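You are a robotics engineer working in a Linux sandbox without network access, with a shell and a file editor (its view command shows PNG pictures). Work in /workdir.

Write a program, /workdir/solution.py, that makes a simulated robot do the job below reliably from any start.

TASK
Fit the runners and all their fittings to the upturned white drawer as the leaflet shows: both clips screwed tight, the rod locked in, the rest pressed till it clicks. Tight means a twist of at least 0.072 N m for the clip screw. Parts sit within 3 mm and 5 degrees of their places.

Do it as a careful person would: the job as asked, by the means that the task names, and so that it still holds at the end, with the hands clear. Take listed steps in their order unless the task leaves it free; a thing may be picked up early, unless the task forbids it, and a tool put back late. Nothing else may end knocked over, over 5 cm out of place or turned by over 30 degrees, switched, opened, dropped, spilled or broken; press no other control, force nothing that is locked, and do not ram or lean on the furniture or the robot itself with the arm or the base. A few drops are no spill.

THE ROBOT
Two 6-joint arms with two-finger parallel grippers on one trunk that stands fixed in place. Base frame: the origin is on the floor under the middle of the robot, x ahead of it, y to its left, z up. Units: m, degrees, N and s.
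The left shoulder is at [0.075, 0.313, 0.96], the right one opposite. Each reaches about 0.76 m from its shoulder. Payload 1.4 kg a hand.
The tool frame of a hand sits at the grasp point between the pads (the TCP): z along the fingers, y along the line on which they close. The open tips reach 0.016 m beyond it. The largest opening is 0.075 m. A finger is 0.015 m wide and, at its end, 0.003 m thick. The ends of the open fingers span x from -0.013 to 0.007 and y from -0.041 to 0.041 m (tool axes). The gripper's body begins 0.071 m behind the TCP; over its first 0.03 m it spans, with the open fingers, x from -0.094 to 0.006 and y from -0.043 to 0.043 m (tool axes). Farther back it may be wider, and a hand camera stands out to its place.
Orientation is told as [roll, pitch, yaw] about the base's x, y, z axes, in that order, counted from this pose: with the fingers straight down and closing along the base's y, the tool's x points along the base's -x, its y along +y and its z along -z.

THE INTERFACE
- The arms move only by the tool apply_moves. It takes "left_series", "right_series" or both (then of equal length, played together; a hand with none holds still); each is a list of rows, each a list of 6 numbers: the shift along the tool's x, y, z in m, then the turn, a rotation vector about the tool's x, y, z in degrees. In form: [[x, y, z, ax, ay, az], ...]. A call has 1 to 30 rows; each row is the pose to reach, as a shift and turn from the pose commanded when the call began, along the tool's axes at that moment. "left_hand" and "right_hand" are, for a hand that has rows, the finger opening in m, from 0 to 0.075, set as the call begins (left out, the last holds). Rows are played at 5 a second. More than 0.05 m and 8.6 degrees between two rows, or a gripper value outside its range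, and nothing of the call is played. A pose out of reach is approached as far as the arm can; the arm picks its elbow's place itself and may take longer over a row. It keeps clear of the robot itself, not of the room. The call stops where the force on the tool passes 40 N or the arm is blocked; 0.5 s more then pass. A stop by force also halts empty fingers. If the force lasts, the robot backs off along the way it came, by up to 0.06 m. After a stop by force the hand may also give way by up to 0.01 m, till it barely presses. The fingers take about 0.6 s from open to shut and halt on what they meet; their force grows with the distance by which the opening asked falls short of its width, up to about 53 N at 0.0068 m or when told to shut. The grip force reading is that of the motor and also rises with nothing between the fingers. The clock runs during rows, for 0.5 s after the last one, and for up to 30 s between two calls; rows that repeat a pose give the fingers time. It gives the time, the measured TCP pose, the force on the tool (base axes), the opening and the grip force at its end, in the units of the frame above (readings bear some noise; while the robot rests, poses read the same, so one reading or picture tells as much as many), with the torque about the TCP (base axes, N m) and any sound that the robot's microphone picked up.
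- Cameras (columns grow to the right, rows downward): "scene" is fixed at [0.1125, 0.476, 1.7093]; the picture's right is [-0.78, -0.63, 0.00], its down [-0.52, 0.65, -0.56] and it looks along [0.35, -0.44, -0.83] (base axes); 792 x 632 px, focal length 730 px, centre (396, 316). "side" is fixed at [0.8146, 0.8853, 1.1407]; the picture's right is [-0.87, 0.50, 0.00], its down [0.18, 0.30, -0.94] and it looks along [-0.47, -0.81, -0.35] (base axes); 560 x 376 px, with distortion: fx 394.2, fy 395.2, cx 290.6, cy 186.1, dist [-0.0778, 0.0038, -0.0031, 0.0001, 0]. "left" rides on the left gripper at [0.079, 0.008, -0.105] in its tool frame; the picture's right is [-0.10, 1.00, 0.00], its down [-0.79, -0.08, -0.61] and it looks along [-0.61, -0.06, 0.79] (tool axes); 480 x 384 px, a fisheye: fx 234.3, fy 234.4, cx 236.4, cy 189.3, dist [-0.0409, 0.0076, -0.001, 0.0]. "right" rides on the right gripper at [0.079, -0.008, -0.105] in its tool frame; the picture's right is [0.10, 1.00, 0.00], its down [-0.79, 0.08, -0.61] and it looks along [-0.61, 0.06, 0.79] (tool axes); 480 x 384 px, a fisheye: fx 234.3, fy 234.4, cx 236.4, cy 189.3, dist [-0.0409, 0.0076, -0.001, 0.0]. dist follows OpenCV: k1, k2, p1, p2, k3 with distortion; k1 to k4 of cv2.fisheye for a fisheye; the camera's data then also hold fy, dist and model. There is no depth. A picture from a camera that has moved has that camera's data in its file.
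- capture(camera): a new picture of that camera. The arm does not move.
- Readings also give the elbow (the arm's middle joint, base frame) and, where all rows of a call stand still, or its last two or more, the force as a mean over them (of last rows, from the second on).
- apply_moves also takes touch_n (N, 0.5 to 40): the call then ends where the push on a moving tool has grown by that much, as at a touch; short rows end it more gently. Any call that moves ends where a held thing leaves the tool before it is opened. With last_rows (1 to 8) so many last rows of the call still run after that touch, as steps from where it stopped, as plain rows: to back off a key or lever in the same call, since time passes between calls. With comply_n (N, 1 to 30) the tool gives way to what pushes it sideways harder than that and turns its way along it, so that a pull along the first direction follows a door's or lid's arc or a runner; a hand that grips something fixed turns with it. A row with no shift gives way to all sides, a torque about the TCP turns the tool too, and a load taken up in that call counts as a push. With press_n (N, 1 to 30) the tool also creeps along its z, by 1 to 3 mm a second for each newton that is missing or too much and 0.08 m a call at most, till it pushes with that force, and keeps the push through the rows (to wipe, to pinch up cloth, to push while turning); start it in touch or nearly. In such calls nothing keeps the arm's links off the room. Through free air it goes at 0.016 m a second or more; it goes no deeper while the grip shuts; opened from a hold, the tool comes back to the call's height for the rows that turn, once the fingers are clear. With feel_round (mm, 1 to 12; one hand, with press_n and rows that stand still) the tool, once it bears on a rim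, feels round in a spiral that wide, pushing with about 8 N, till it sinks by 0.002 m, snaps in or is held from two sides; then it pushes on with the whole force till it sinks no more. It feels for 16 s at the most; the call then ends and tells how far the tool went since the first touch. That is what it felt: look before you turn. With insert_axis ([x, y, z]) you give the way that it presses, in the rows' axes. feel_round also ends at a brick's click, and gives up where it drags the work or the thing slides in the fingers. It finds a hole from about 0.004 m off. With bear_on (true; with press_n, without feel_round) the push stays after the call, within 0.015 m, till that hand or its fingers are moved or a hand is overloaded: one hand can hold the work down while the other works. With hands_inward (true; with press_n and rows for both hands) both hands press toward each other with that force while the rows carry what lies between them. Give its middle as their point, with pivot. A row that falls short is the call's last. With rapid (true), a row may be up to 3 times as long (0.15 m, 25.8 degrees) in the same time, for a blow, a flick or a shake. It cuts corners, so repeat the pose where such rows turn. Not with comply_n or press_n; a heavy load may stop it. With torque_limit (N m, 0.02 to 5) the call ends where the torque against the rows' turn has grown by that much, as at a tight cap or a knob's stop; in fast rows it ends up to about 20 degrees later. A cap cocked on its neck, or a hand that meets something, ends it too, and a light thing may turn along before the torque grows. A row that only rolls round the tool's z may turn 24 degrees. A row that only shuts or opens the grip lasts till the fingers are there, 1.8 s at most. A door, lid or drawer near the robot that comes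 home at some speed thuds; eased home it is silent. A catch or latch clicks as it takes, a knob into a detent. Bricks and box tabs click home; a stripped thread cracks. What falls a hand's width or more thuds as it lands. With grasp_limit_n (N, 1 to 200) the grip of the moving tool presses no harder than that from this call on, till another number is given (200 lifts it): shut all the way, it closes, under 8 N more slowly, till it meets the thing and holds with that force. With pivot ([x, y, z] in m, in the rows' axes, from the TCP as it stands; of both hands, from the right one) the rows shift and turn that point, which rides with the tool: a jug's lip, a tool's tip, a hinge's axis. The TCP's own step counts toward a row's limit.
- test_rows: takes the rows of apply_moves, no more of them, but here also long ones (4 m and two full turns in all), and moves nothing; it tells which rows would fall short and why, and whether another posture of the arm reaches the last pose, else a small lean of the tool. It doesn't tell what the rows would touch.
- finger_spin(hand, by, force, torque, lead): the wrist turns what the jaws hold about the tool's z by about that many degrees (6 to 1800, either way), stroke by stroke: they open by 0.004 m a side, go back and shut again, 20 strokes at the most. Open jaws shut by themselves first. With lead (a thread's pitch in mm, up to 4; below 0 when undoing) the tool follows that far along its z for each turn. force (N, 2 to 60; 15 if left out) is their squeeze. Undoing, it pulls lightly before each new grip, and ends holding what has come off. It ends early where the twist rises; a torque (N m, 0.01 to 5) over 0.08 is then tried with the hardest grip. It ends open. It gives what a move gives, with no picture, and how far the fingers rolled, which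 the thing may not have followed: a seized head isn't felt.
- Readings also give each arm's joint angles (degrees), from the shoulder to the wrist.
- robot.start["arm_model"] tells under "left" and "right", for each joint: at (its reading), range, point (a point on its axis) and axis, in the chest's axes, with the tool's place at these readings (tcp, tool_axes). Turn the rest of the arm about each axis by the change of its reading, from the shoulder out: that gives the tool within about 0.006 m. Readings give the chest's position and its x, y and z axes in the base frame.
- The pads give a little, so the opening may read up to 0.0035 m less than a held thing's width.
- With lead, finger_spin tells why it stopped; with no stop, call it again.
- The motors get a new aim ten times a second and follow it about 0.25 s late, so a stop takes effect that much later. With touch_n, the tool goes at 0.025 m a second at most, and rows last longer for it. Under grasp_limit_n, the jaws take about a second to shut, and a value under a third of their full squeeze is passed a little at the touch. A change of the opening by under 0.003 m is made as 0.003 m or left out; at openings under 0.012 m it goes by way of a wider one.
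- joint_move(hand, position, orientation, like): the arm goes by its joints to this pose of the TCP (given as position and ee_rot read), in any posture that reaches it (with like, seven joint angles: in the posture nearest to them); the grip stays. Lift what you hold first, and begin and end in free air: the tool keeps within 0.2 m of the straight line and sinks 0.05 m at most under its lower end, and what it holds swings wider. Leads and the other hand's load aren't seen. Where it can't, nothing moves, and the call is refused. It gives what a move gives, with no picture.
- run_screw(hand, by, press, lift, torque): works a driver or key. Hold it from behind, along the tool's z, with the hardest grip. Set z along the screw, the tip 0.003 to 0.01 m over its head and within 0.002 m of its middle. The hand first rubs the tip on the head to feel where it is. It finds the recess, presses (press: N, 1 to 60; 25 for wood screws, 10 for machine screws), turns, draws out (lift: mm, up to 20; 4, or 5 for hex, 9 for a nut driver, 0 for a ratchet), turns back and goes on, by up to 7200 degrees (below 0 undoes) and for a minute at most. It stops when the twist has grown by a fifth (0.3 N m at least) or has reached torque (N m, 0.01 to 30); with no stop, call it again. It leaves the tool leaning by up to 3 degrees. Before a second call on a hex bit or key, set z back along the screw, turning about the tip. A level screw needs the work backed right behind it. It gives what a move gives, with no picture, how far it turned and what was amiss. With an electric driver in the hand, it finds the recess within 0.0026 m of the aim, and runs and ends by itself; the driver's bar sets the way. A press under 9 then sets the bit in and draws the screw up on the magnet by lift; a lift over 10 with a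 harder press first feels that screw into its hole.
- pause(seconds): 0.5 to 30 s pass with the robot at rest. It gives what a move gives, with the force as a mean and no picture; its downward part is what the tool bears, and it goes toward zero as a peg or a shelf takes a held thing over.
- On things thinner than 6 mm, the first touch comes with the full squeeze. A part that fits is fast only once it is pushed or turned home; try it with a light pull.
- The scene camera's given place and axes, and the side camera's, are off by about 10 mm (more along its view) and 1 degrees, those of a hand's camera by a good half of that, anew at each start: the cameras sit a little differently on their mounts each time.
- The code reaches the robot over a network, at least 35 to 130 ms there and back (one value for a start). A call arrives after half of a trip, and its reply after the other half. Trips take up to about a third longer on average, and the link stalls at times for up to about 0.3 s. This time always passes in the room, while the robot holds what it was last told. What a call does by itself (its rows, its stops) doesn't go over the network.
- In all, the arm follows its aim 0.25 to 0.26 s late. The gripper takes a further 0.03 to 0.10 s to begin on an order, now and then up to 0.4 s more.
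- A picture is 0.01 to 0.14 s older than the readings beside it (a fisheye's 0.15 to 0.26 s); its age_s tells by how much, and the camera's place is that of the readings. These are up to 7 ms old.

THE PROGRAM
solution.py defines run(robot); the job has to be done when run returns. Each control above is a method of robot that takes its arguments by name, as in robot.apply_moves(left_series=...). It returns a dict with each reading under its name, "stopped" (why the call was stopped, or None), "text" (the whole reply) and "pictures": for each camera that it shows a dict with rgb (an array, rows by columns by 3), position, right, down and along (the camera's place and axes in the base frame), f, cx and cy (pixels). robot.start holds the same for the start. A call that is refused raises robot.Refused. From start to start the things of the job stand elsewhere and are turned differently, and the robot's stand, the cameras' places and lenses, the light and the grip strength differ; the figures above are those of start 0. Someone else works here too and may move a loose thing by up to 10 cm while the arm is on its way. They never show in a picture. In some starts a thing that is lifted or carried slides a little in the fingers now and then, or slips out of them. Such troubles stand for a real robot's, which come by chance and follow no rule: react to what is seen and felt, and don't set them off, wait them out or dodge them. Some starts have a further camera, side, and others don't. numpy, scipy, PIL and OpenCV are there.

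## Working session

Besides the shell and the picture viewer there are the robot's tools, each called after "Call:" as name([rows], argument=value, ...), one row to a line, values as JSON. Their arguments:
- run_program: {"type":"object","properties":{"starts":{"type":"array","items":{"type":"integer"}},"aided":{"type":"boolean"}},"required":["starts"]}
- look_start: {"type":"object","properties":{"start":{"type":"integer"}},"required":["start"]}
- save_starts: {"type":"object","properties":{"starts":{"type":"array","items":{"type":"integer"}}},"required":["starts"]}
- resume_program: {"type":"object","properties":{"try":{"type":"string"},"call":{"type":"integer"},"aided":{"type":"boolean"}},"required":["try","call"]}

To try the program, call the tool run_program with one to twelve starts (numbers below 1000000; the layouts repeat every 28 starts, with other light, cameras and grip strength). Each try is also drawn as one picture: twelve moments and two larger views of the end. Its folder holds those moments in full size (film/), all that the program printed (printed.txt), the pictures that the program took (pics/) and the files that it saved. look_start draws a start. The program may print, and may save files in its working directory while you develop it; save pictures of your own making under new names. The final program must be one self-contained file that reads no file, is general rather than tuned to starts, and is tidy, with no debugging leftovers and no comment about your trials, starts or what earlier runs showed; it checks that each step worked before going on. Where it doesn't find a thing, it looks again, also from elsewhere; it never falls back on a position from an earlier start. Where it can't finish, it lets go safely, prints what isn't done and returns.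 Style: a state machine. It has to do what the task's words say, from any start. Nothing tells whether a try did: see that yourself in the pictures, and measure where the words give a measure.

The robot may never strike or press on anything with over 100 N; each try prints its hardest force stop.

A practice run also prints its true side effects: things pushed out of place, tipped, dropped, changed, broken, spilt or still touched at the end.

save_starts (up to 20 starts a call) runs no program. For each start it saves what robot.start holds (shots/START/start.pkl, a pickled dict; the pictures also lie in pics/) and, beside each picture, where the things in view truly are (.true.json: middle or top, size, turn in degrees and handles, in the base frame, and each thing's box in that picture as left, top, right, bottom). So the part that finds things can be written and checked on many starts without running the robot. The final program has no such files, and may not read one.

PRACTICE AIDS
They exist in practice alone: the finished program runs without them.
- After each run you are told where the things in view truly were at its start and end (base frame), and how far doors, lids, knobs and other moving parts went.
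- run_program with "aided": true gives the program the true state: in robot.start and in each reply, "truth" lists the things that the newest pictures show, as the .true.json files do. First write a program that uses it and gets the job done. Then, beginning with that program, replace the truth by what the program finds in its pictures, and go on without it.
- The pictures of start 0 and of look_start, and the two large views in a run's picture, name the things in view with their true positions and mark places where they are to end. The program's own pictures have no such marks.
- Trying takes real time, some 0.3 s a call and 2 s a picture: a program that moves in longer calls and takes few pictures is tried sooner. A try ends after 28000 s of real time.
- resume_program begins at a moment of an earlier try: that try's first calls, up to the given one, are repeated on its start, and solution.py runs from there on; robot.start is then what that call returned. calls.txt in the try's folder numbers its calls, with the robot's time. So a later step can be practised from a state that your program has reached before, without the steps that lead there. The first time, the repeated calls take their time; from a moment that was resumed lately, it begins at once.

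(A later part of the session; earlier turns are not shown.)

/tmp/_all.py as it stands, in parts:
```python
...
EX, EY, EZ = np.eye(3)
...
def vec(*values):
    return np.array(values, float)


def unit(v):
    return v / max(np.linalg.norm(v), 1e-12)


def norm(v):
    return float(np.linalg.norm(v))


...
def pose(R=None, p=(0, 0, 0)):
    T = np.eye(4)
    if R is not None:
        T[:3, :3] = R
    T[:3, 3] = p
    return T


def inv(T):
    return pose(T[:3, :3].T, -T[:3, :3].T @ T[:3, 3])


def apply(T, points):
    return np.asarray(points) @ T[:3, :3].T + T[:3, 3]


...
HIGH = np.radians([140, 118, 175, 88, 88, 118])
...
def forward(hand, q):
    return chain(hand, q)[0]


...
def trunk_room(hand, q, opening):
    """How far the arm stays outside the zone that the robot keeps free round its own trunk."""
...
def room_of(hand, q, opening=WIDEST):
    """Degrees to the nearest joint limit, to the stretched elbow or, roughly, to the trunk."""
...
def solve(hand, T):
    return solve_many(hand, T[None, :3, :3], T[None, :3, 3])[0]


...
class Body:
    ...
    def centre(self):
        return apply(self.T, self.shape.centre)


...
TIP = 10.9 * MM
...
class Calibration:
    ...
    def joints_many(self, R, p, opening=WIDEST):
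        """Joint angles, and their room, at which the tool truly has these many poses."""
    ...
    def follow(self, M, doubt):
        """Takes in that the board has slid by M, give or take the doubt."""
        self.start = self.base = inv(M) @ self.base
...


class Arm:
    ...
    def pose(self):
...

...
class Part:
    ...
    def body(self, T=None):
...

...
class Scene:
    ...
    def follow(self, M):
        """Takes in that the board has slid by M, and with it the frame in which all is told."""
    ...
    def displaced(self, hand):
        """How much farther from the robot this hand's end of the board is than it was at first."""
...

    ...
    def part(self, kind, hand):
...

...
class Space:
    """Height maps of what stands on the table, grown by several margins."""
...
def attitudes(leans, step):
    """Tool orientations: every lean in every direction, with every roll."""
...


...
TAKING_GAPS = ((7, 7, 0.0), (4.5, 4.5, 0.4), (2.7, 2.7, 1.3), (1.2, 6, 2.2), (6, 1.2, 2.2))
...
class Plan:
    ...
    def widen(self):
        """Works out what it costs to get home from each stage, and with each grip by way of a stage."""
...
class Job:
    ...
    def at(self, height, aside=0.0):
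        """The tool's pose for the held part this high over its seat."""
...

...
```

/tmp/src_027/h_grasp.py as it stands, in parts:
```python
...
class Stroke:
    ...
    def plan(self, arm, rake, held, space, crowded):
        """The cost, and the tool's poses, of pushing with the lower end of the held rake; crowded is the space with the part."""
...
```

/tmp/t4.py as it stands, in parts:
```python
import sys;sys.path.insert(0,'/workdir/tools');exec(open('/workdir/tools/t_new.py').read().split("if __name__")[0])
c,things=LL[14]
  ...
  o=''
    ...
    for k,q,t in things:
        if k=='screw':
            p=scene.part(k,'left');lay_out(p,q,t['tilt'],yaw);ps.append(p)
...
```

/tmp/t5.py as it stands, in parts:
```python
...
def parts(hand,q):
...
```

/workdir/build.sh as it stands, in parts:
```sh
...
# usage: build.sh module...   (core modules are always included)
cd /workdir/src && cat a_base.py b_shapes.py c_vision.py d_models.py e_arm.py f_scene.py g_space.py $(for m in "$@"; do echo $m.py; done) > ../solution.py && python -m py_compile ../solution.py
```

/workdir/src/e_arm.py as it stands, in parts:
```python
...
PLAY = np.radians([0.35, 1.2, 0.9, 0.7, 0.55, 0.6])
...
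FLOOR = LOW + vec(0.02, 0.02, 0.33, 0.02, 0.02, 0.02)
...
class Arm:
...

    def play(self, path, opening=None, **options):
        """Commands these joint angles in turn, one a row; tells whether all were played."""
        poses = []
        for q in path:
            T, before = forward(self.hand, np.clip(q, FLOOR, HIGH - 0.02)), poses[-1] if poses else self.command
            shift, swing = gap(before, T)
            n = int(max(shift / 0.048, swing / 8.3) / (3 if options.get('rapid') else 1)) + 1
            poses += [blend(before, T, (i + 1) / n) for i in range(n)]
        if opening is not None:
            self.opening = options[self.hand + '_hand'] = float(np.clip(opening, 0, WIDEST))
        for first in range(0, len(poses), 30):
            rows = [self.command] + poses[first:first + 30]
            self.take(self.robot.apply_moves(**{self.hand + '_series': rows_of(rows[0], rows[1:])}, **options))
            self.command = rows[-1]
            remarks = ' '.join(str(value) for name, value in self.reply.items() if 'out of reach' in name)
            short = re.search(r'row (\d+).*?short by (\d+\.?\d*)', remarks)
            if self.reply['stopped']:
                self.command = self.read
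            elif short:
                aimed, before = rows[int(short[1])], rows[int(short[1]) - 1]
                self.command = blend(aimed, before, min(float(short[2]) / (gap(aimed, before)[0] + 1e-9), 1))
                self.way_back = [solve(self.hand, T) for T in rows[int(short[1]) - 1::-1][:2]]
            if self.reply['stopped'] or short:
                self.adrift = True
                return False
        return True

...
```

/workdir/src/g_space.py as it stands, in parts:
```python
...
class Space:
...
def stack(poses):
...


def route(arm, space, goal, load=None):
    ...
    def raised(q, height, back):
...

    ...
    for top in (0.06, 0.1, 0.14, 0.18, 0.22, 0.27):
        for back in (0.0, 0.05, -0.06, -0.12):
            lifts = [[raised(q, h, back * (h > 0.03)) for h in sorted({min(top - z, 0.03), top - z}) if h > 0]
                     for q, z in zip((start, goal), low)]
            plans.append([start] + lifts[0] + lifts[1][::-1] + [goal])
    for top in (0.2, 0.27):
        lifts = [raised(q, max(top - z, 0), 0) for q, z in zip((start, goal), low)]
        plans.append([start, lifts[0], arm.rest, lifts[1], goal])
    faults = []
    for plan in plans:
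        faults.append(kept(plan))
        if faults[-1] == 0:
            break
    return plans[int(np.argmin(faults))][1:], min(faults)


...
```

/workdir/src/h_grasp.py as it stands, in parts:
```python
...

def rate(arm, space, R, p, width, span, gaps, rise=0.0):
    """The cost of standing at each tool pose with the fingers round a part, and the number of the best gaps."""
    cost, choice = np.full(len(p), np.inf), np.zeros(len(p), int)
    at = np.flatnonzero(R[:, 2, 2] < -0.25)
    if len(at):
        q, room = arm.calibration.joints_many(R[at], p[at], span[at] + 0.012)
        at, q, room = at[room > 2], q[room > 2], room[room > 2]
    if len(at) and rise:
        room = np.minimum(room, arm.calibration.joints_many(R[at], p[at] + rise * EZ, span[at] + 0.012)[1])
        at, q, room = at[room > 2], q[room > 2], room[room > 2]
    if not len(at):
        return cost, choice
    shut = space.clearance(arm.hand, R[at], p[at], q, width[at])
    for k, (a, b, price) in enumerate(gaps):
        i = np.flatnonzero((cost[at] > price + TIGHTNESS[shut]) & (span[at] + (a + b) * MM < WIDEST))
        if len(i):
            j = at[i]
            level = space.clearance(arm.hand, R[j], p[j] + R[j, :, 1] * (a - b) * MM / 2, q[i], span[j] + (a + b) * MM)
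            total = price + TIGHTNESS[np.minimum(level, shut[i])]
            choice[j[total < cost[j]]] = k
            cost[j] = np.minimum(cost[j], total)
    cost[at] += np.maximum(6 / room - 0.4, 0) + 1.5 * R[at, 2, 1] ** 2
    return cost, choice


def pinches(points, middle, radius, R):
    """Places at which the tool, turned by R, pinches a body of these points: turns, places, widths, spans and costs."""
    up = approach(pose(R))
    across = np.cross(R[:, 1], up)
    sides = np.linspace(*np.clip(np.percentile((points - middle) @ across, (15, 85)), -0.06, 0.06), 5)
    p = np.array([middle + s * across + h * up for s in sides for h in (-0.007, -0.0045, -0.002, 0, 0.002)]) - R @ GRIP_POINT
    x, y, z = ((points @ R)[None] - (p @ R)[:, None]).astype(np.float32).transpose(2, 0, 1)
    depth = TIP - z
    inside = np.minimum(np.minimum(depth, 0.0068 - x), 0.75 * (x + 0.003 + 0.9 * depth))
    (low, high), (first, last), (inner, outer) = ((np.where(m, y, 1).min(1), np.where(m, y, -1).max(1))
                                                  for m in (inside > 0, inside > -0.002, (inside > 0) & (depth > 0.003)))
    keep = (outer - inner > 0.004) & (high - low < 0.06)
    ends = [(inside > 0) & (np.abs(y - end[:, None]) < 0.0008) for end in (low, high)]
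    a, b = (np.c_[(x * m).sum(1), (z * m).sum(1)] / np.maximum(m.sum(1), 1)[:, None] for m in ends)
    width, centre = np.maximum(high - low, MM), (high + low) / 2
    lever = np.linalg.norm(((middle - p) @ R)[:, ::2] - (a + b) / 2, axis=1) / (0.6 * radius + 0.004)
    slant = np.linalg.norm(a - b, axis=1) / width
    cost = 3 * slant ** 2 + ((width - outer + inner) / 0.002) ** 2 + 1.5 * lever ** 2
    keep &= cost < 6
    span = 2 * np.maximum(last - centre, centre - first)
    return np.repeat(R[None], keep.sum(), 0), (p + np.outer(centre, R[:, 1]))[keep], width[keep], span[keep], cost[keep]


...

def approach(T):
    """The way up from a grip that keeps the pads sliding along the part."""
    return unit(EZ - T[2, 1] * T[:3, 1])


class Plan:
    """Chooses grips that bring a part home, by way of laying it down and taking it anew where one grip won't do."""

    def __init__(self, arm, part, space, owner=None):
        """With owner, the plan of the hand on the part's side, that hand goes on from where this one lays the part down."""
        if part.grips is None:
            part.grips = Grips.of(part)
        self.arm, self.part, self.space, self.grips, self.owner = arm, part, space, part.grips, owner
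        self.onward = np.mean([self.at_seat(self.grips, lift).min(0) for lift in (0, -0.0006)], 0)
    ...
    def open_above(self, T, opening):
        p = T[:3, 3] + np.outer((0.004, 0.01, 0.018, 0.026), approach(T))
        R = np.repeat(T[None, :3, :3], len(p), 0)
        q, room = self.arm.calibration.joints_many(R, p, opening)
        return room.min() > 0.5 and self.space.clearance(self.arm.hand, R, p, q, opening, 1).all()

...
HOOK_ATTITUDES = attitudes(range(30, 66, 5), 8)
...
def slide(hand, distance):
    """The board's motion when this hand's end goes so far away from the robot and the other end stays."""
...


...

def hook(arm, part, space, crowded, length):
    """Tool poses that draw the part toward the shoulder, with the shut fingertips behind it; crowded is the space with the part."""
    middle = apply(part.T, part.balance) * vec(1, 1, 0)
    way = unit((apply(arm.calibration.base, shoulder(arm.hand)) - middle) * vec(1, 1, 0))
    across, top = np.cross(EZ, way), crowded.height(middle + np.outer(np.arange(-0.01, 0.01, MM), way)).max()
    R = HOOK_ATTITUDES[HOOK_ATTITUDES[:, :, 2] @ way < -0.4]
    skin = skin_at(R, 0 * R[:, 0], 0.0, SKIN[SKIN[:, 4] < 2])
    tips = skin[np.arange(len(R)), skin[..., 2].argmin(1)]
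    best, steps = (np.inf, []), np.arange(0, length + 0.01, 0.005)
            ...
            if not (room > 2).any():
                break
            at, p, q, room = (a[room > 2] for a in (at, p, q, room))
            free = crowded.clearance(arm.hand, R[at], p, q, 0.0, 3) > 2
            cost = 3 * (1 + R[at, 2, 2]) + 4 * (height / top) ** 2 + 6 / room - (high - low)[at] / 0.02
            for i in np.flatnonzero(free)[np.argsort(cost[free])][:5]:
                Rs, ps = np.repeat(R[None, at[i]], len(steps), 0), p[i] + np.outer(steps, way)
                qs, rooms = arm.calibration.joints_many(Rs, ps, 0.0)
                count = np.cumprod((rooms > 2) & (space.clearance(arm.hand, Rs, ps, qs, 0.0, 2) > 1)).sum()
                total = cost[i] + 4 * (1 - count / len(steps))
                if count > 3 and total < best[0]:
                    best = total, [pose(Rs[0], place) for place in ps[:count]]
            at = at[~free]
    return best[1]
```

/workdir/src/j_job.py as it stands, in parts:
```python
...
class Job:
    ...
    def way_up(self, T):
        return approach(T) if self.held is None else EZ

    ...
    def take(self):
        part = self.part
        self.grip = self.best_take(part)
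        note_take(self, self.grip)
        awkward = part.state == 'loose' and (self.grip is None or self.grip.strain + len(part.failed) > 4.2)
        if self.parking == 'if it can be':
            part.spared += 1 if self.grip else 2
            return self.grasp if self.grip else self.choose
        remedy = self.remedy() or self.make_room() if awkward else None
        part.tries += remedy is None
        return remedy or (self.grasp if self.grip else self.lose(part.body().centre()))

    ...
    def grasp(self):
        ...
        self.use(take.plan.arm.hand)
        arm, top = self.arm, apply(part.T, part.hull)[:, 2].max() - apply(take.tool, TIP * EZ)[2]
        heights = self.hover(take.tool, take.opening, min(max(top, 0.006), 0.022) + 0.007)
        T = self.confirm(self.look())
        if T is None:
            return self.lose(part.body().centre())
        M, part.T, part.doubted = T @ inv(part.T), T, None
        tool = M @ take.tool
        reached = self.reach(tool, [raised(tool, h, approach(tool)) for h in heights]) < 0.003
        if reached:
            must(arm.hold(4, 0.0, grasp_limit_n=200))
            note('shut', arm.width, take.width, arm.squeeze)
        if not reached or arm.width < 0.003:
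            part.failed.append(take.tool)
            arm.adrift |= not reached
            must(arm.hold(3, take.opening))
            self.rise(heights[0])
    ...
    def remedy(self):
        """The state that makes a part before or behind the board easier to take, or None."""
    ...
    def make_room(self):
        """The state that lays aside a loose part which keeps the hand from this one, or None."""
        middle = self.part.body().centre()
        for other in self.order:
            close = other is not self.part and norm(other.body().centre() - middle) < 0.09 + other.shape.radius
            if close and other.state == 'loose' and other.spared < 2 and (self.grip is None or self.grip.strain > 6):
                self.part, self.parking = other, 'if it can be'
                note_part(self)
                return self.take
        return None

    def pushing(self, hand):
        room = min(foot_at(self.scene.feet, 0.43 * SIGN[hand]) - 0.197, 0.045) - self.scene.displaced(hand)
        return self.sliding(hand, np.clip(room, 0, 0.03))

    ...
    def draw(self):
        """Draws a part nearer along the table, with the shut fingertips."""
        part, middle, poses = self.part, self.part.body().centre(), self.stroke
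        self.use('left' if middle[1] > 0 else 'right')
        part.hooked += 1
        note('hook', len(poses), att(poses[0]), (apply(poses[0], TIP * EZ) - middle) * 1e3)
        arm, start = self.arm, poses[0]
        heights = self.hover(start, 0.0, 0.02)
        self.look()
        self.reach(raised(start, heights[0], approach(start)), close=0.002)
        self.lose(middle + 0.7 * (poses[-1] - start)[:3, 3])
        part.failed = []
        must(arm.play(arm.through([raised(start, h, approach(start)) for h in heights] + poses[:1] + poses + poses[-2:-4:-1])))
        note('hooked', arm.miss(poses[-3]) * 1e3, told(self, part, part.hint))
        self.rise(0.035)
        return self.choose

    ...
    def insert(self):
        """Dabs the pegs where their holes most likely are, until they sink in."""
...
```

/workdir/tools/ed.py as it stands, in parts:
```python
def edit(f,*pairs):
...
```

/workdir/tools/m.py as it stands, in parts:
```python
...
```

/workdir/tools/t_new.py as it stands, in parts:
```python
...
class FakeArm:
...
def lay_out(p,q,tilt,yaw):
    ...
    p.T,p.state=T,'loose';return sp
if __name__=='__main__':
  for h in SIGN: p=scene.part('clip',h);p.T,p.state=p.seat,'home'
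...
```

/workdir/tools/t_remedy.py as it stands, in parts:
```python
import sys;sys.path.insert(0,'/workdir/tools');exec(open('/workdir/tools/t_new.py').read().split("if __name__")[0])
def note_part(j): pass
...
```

```bash
cd /workdir; export OMP_NUM_THREADS=1; cat > /tmp/e5.py <<'E'
import sys;sys.path.insert(0,'/workdir/tools');from ed import edit
edit('h_grasp.py',
 ("""        room = np.minimum(room, arm.calibration.joints_many(R[at], p[at] + rise * EZ, span[at] + 0.012)[1])
""","""        ways = np.where(under_trunk(arm, R[at], p[at])[:, None], -R[at, :, 2], EZ)
        room = np.minimum(room, arm.calibration.joints_many(R[at], p[at] + rise * ways, span[at] + 0.012)[1])
"""),
 ("def rate(arm,",'''def under_trunk(arm, R, p):
    """Whether the hand, down at the table at each of these poses, has the trunk over it and must leave along its fingers."""
    low = (p[:, 2] + TIP * R[:, 2, 2] < 0.016) & (apply(inv(arm.calibration.base), p)[:, 0] < 0.21)
    return low & (R[:, 2, 0] > 0.3)


def rate(arm,'''),
 (("def approach(T):","class Plan:"),'''def approach(arm, T, sliding=True):
    """The way up from a tool pose; with sliding, one that keeps the pads sliding along the part."""
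    return -T[:3, 2] if under_trunk(arm, *stack([T]))[0] else unit(EZ - sliding * T[2, 1] * T[:3, 1])


'''),
 ("    up = approach(pose(R))\n","    up = unit(EZ - R[2, 1] * R[:, 1])\n"),
 ("0.026), approach(T))","0.026), approach(self.arm, T))"))
edit('j_job.py',
 ("return approach(T) if self.held is None else EZ","return approach(self.arm, T, self.held is None)"),
 ("raised(tool, h, approach(tool))","raised(tool, h, self.way_up(tool))"),
 ("raised(start, heights[0], approach(start))","raised(start, heights[0], self.way_up(start))"),
 ("raised(start, h, approach(start))","raised(start, h, self.way_up(start))"))
edit('g_space.py',
 ("""    faults = []
""","""    backed = [[solve(hand, forward(hand, q) @ pose(None, -0.07 * EZ))] if room_of(hand, raised(q, 0.04, 0)[None], opening)[0] < 1 else []
              for q in (start, goal)]
    if any(backed):
        plans += [[start] + backed[0] + plan[1 + 2 * len(backed[0]):-1 - 2 * len(backed[1])] + backed[1] + [goal] for plan in plans]
    faults = []
"""))
E
python /tmp/e5.py; python /tmp/t4.py
```

```text
0 [-0.99 -0.05  0.14]  | NONE - | NONE - | 7.1/17.2 lean28f cz0.0 s7.1 | 6.0/16.0 lean28f cz0.0 s7.0
17 [-0.93 -0.34  0.14]  | NONE - | NONE - | 7.3/18.8R lean40f cz-0.1 s7.3 | 7.2/18.7R lean40f cz-0.1 s7.2
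73 [-0.24 -0.96  0.14]  | NONE - | NONE - | NONE - | NONE -
90 [ 0.05 -0.99  0.14]  | NONE - | NONE - | NONE - | NONE -
107 [ 0.34 -0.93  0.14]  | NONE - | NONE - | NONE - | NONE -
163 [ 0.96 -0.24  0.14]  | NONE - | NONE - | 10.3/21.8R lean30f cz-0.1 s10.3 | 5.8/15.9 lean22f cz-0.0 s9.0
197 [0.93 0.34 0.14]  | NONE - | NONE - | 11.9/23.3R lean25f cz-0.0 s11.9 | 5.9/16.0 lean22f cz-0.0 s10.1
253 [0.24 0.96 0.14]  | NONE - | NONE - | 7.0/11.9 lean27f cz-0.0 s10.6 | 6.6/11.8 lean27f cz-0.0 s9.1
287 [-0.34  0.93  0.14]  | NONE - | NONE - | NONE - | 12.9/24.3R lean25f cz0.0 s12.9
343 [-0.96  0.24  0.14]  | NONE - | NONE - | NONE - | NONE -
```

```bash
cd /workdir; export OMP_NUM_THREADS=1; cat >> /tmp/t6.py <<'E'
    o=np.argsort(-D.min(1))[:6];i=at[o];print(rate(arm,sp,R[i],P[i],G.width[g[i]],G.span[g[i]],TAKING_GAPS,0.02),rate(arm,sp,R[i],P[i],G.width[g[i]],G.span[g[i]],TAKING_GAPS,0)[0]);plan.widen();print(plan.onward[g[i]],under_trunk(arm,R[i],P[i]))
    for h in(0.01,0.02,0.03,0.05): print(h,parts('left',arm.calibration.joints_many(R[i[:1]],P[i[:1]]-h*R[i[:1],:,2])[0],vec(0.021)).round())
E
python /tmp/t6.py | head -24
```

```text
287 80
   [  8.  63.  86.  91. 131. 122.  41.   8.  15.  54.  98.  34.  76.  46.  26.  46.  69. 117.  63.  96.] 1 [ 76.  47. 124.  42.  18. -26.] lean37f cz-0.0 c2.9
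   [  8.  61.  85.  89. 129. 120.  41.   7.  13.  52.  97.  32.  74.  46.  25.  45.  67. 115.  61.  95.] 1 [ 76.  47. 125.  41.  18. -26.] lean37f cz-0.0 c1.6
   [ 10.  61.  84.  89. 128. 120.  40.   6.  13.  51.  96.  32.  73.  45.  24.  45.  66. 114.  61.  94.] 4 [ 76.  47. 125.  41.  18. -26.] lean37f cz-0.0 c3.0
   [  9.  59.  82.  87. 126. 118.  40.   5.  11.  50.  94.  30.  71.  45.  24.  44.  65. 113.  60.  92.] 4 [ 75.  47. 125.  41.  19. -26.] lean37f cz-0.0 c2.1
(array([inf, inf, inf, inf, inf, inf]), array([0, 0, 0, 0, 0, 0])) [5.5732 5.6655 2.3225 2.4319    inf    inf]
[ 4.0932 11.6265 10.6234 10.6234  4.4523 11.6265] [ True  True  True  True  True  True]
0.01 [[ 16.  69.  92.  96. 136. 130.  33.   4.  20.  53. 100.  40.  78.  38.  24.  50.  69. 119.  67. 100.]]
0.02 [[ 26.  75.  98. 102. 142. 138.  25.   4.  26.  54. 102.  46.  82.  31.  25.  54.  70. 122.  72. 103.]]
0.03 [[ 35.  80. 104. 108. 148. 147.  18.   8.  32.  56. 105.  51.  86.  25.  29.  58.  73. 125.  77. 108.]]
0.05 [[ 54.  92. 115. 122. 159. 164.  11.  20.  43.  63. 114.  63.  97.  20.  37.  67.  80. 134.  87. 118.]]
270 69
   [  9.  69.  93.  98. 137. 131.  41.  12.  27.  62. 112.  48.  91.  47.  31.  53.  74. 122.  69. 102.] 1 [ 67.  50. 118.  47.  13. -18.] lean37f cz-0.0 c2.9
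   [ 11.  67.  91.  96. 135. 129.  39.   9.  25.  60. 109.  46.  89.  46.  30.  52.  71. 119.  68.  99.] 4 [ 67.  49. 118.  47.  14. -19.] lean37f cz-0.0 c3.0
   [  9.  68.  91.  96. 135. 129.  41.  11.  25.  61. 110.  46.  89.  48.  31.  52.  72. 120.  68. 100.] 1 [ 67.  50. 118.  47.  14. -19.] lean37f cz-0.0 c1.6
   [ 10.  65.  89.  94. 133. 127.  40.   8.  23.  58. 108.  44.  87.  46.  30.  51.  70. 118.  66.  98.] 4 [ 67.  49. 119.  47.  14. -19.] lean37f cz-0.0 c2.1
(array([5.2152, 1.2605, 5.2928, 1.4298, 3.5188, 6.4821]), array([0, 0, 0, 0, 0, 0])) [5.2152 1.2605 5.2928 1.4298 3.2472 5.6365]
[ 4.0932 10.6234 11.6265 10.6234  4.4523 11.6265] [ True  True  True  True  True  True]
0.01 [[ 18.  75.  99. 104. 143. 139.  33.  10.  33.  63. 114.  54.  95.  40.  31.  57.  74. 124.  74. 105.]]
0.02 [[ 27.  81. 105. 110. 149. 147.  26.  13.  39.  65. 118.  60.  99.  34.  32.  61.  75. 127.  78. 109.]]
0.03 [[ 37.  87. 111. 116. 155. 156.  20.  18.  45.  68. 121.  66. 104.  29.  35.  65.  78. 130.  83. 113.]]
0.05 [[ 56.  99. 123. 130. 166. 173.  15.  30.  57.  76. 131.  78. 115.  26.  44.  74.  86. 139.  93. 124.]]
343 181
   [  6.  59.  79.  80. 122. 110.  43.  16.  35.  66. 115.  53.  95.  42.   7.  13.  52.  96.  30.  73.] 1 [ 20.  37. 138.  28. -17.  34.] lean28f cz0.0 c2.8
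```

```bash
cd /workdir; export OMP_NUM_THREADS=1; cat > /tmp/e6.py <<'E'
import sys;sys.path.insert(0,'/workdir/tools');from ed import edit
edit('h_grasp.py',
 ("        ways = np.where(under_trunk(arm, R[at], p[at])[:, None], -R[at, :, 2], EZ)\n",""),
 ("p[at] + rise * ways, span","p[at] + rise * ways_up(arm, R[at], p[at], 0), span"),
 (("def under_trunk(arm, R, p):","def rate(arm,"),'''def ways_up(arm, R, p, sliding):
    """The way up from each tool pose; with sliding, one that keeps the pads sliding along the part.
    A hand that is down at the table, with the trunk over it, leaves backward."""
    under = (p[:, 2] + TIP * R[:, 2, 2] < 0.016) & (apply(inv(arm.calibration.base), p)[:, 0] < 0.2) & (R[:, 2, 0] > 0.3)
    ways = np.where(under[:, None], -R[:, :, 2] * vec(1, 1, 0.5), EZ - sliding * R[:, 2, 1:2] * R[:, :, 1])
    return ways / np.linalg.norm(ways, axis=1, keepdims=True)


'''),
 (("def approach(arm, T","class Plan:"),''),
 ("        p = T[:3, 3] + np.outer((0.004, 0.01, 0.018, 0.026), approach(self.arm, T))","        p = T[:3, 3] + np.outer((0.004, 0.01, 0.018, 0.026), ways_up(self.arm, *stack([T]), 1)[0])"))
edit('j_job.py',("return approach(self.arm, T, self.held is None)","return ways_up(self.arm, *stack([T]), self.held is None)[0]"),
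 ("- 0.197, 0.045) - self.scene.displaced(hand)","- 0.197, 0.075 if self.grip is None else 0.045) - self.scene.displaced(hand)"))
edit('e_arm.py',
 ("""            T, before = forward(self.hand, np.clip(q, FLOOR, HIGH - 0.02)), poses""","""            T, before = forward(self.hand, self.allowed(q, opening or self.width)), poses"""),
 ("    def play(self, path",'''    def allowed(self, q, opening):
        """These joint angles, kept within their ranges and out of the zone round the trunk."""
        q = np.clip(q, FLOOR, HIGH - 0.02)
        room = trunk_room(self.hand, q + np.vstack([0 * PLAY, 0.1 * np.diag(PLAY)]), np.full(7, opening))
        slope = (room[1:] - room[0]) / 0.1
        return q + PLAY * slope * np.clip(-room[0], 0, 0.008) / (slope @ slope + 1e-6)

    def play(self, path'''))
E
python /tmp/e6.py; python /tmp/t4.py; sed -i "s/if k=='screw':/if k=='screw' or k=='wheel' and q[1]>0:/" /tmp/t4.py;  python /tmp/t4.py
```

```text
0 [-0.99 -0.05  0.14]  | NONE - | NONE - | 6.9/17.0 lean28f cz0.0 s7.0 | 5.8/15.9 lean28f cz0.0 s5.7
17 [-0.93 -0.34  0.14]  | NONE - | NONE - | 7.3/18.8R lean40f cz-0.1 s7.3 | 6.4/16.5 lean28f cz0.0 s7.2
73 [-0.24 -0.96  0.14]  | NONE - | NONE - | NONE - | NONE -
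90 [ 0.05 -0.99  0.14]  | NONE - | NONE - | NONE - | NONE -
107 [ 0.34 -0.93  0.14]  | NONE - | NONE - | NONE - | 9.8/21.3R lean25f cz0.0 s9.8
163 [ 0.96 -0.24  0.14]  | NONE - | NONE - | 7.2/18.6R lean30f cz-0.1 s7.2 | 5.8/15.9 lean22f cz-0.0 s7.0
197 [0.93 0.34 0.14]  | NONE - | NONE - | 12.3/23.8R lean30f cz-0.1 s12.3 | 5.9/16.0 lean22f cz-0.0 s9.2
253 [0.24 0.96 0.14]  | NONE - | NONE - | 7.0/11.9 lean27f cz-0.0 s9.9 | 6.6/11.8 lean27f cz-0.0 s9.1
287 [-0.34  0.93  0.14]  | NONE - | 8.7/12.8 lean37f cz-0.0 - | 8.7/12.8 lean37f cz-0.0 - | 8.7/12.8 lean37f cz-0.0 s12.9
343 [-0.96  0.24  0.14]  | NONE - | 14.9/26.3R lean40f cz-0.1 s14.9 | 9.4/20.9R lean30f cz-0.1 s9.4 | 6.8/18.2R lean30f cz-0.1 s6.8
0 [-0.99 -0.05  0.14]  | NONE - | NONE - | 6.9/16.9 lean28f cz0.0 s9.7 | 5.8/15.7 lean28f cz0.0 s8.4
17 [-0.93 -0.34  0.14]  | NONE - | NONE - | 10.8/22.2R lean25f cz-0.0 s10.8 | 6.4/16.3 lean28f cz0.0 s8.5
73 [-0.24 -0.96  0.14]  | NONE - | NONE - | NONE - | NONE -
90 [ 0.05 -0.99  0.14]  | NONE - | NONE - | NONE - | NONE -
107 [ 0.34 -0.93  0.14]  | NONE - | NONE - | NONE - | 10.2/21.6R lean25f cz0.0 s10.2
163 [ 0.96 -0.24  0.14]  | NONE - | NONE - | 10.8/22.2R lean25f cz0.0 s10.8 | 5.3/16.9 lean27f cz-0.0 s10.7
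197 [0.93 0.34 0.14]  | NONE - | NONE - | NONE - | 5.9/17.5 lean22f cz-0.0 s10.4
253 [0.24 0.96 0.14]  | NONE - | NONE - | 10.5/21.9R lean25f cz0.0 s10.5 | 9.5/20.9R lean25f cz0.0 s9.5
287 [-0.34  0.93  0.14]  | NONE - | NONE - | NONE - | NONE -
343 [-0.96  0.24  0.14]  | NONE - | NONE - | 10.9/22.4R lean25f cz0.0 s10.9 | 8.9/20.6 lean28f cz0.0 s10.9
```

```bash
cd /workdir; export OMP_NUM_THREADS=1; cat > /tmp/e7.py <<'E'
import sys;sys.path.insert(0,'/workdir/tools');from ed import edit
edit('j_job.py',("remedy = self.remedy() or self.make_room() if awkward else None","remedy = (self.make_room() or self.remedy()) if awkward else None"),
 ("if close and other.state == 'loose' and other.spared < 2 and (self.grip is None or self.grip.strain > 6):","if close and other.state == 'loose' and not other.touched and other.spared < 2:"),
 ("""        middle = self.part.body().centre()
        for other in self.order:
""","""        middle = self.part.body().centre()
        for other in self.order if self.grip is None or self.grip.strain > 6 else ():
"""))
E
python /tmp/e7.py; cat > /tmp/t9.py <<'E'
import sys;sys.path.insert(0,'/workdir/tools');exec(open('/workdir/tools/t_new.py').read().split("if __name__")[0])
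src=open('/workdir/src/h_grasp.py').read();src=src[src.index('def hook('):]
for name,top,room in(('65/2',66,2),('72/2',73,2),('72/0.5',73,0.5)):
  exec(src.replace('room > 2',f'room > {room}').replace('rooms > 2',f'rooms > {room}').replace('6 / room','6 / (room+1)'));HOOK_ATTITUDES=attitudes([l for l in(30,35,40,45,50,55,60,64,68,72) if l<top] if top>66 else range(30,66,5),8)
  for k in('bearing','buffer','lock'):
    o=''
    for D in(0.69,0.70,0.71,0.72,0.73,0.74):
        n=0
        for yaw in(0,30,60,90):
            scene=Scene();scene.feet={'left':(0.294,0),'right':(0.28,0)};scene.follow(np.eye(4));board=pose(None,(.553,-.065,.72));arm=FakeArm('left',board)
            dy=-0.15;p=scene.part(k,'left');lay_out(p,vec(0.06+math.sqrt(D*D-dy*dy)-.553,0.3+dy+.065,0)*1e3,90 if k!='lock' else 0,yaw)
            M=slide('left',-0.12);scene.follow(M);arm.calibration.follow(M,0);p.T=inv(M)@p.T
            n+=len(hook(arm,p,Space(scene,p),Space(scene),0.06))>0
        o+=f' {D}:{n}'
    print(name,k,o,flush=True)
E
python /tmp/t9.py
```

```text
65/2 bearing  0.69:4 0.7:4 0.71:4 0.72:0 0.73:0 0.74:0
65/2 buffer  0.69:4 0.7:4 0.71:4 0.72:4 0.73:1 0.74:0
65/2 lock  0.69:4 0.7:4 0.71:4 0.72:0 0.73:0 0.74:0
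72/2 bearing  0.69:4 0.7:4 0.71:4 0.72:0 0.73:0 0.74:0
72/2 buffer  0.69:4 0.7:4 0.71:4 0.72:4 0.73:1 0.74:0
72/2 lock  0.69:4 0.7:4 0.71:4 0.72:0 0.73:0 0.74:0
72/0.5 bearing  0.69:4 0.7:4 0.71:4 0.72:1 0.73:0 0.74:0
72/0.5 buffer  0.69:4 0.7:4 0.71:4 0.72:4 0.73:2 0.74:0
72/0.5 lock  0.69:4 0.7:4 0.71:4 0.72:0 0.73:0 0.74:0
```

```bash
cd /workdir && ls && wc -l src/* && cat build.sh
```

```text
__pycache__
bak
build.sh
fake
pics
runs
shots
solution.py
src
start0
tools
v
   222 src/a_base.py
   144 src/b_shapes.py
   257 src/c_vision.py
   157 src/d_models.py
   290 src/e_arm.py
   192 src/f_scene.py
   214 src/g_space.py
   464 src/h_grasp.py
   253 src/i_find.py
   851 src/j_job.py
     2 src/x_all.py
    29 src/x_dev.py
    22 src/x_drag.py
    15 src/x_e1.py
    42 src/x_fric.py
    19 src/x_fric2.py
    68 src/x_ins.py
     4 src/x_mode.py
    16 src/x_park.py
    13 src/x_probe.py
     1 src/x_quiet.py
    67 src/x_run.py
    31 src/x_simple.py
    27 src/x_survey.py
    12 src/x_survey2.py
    18 src/x_survey3.py
  3430 total
#!/bin/sh
# usage: build.sh module...   (core modules are always included)
cd /workdir/src && cat a_base.py b_shapes.py c_vision.py d_models.py e_arm.py f_scene.py g_space.py $(for m in "$@"; do echo $m.py; done) > ../solution.py && python -m py_compile ../solution.py
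```

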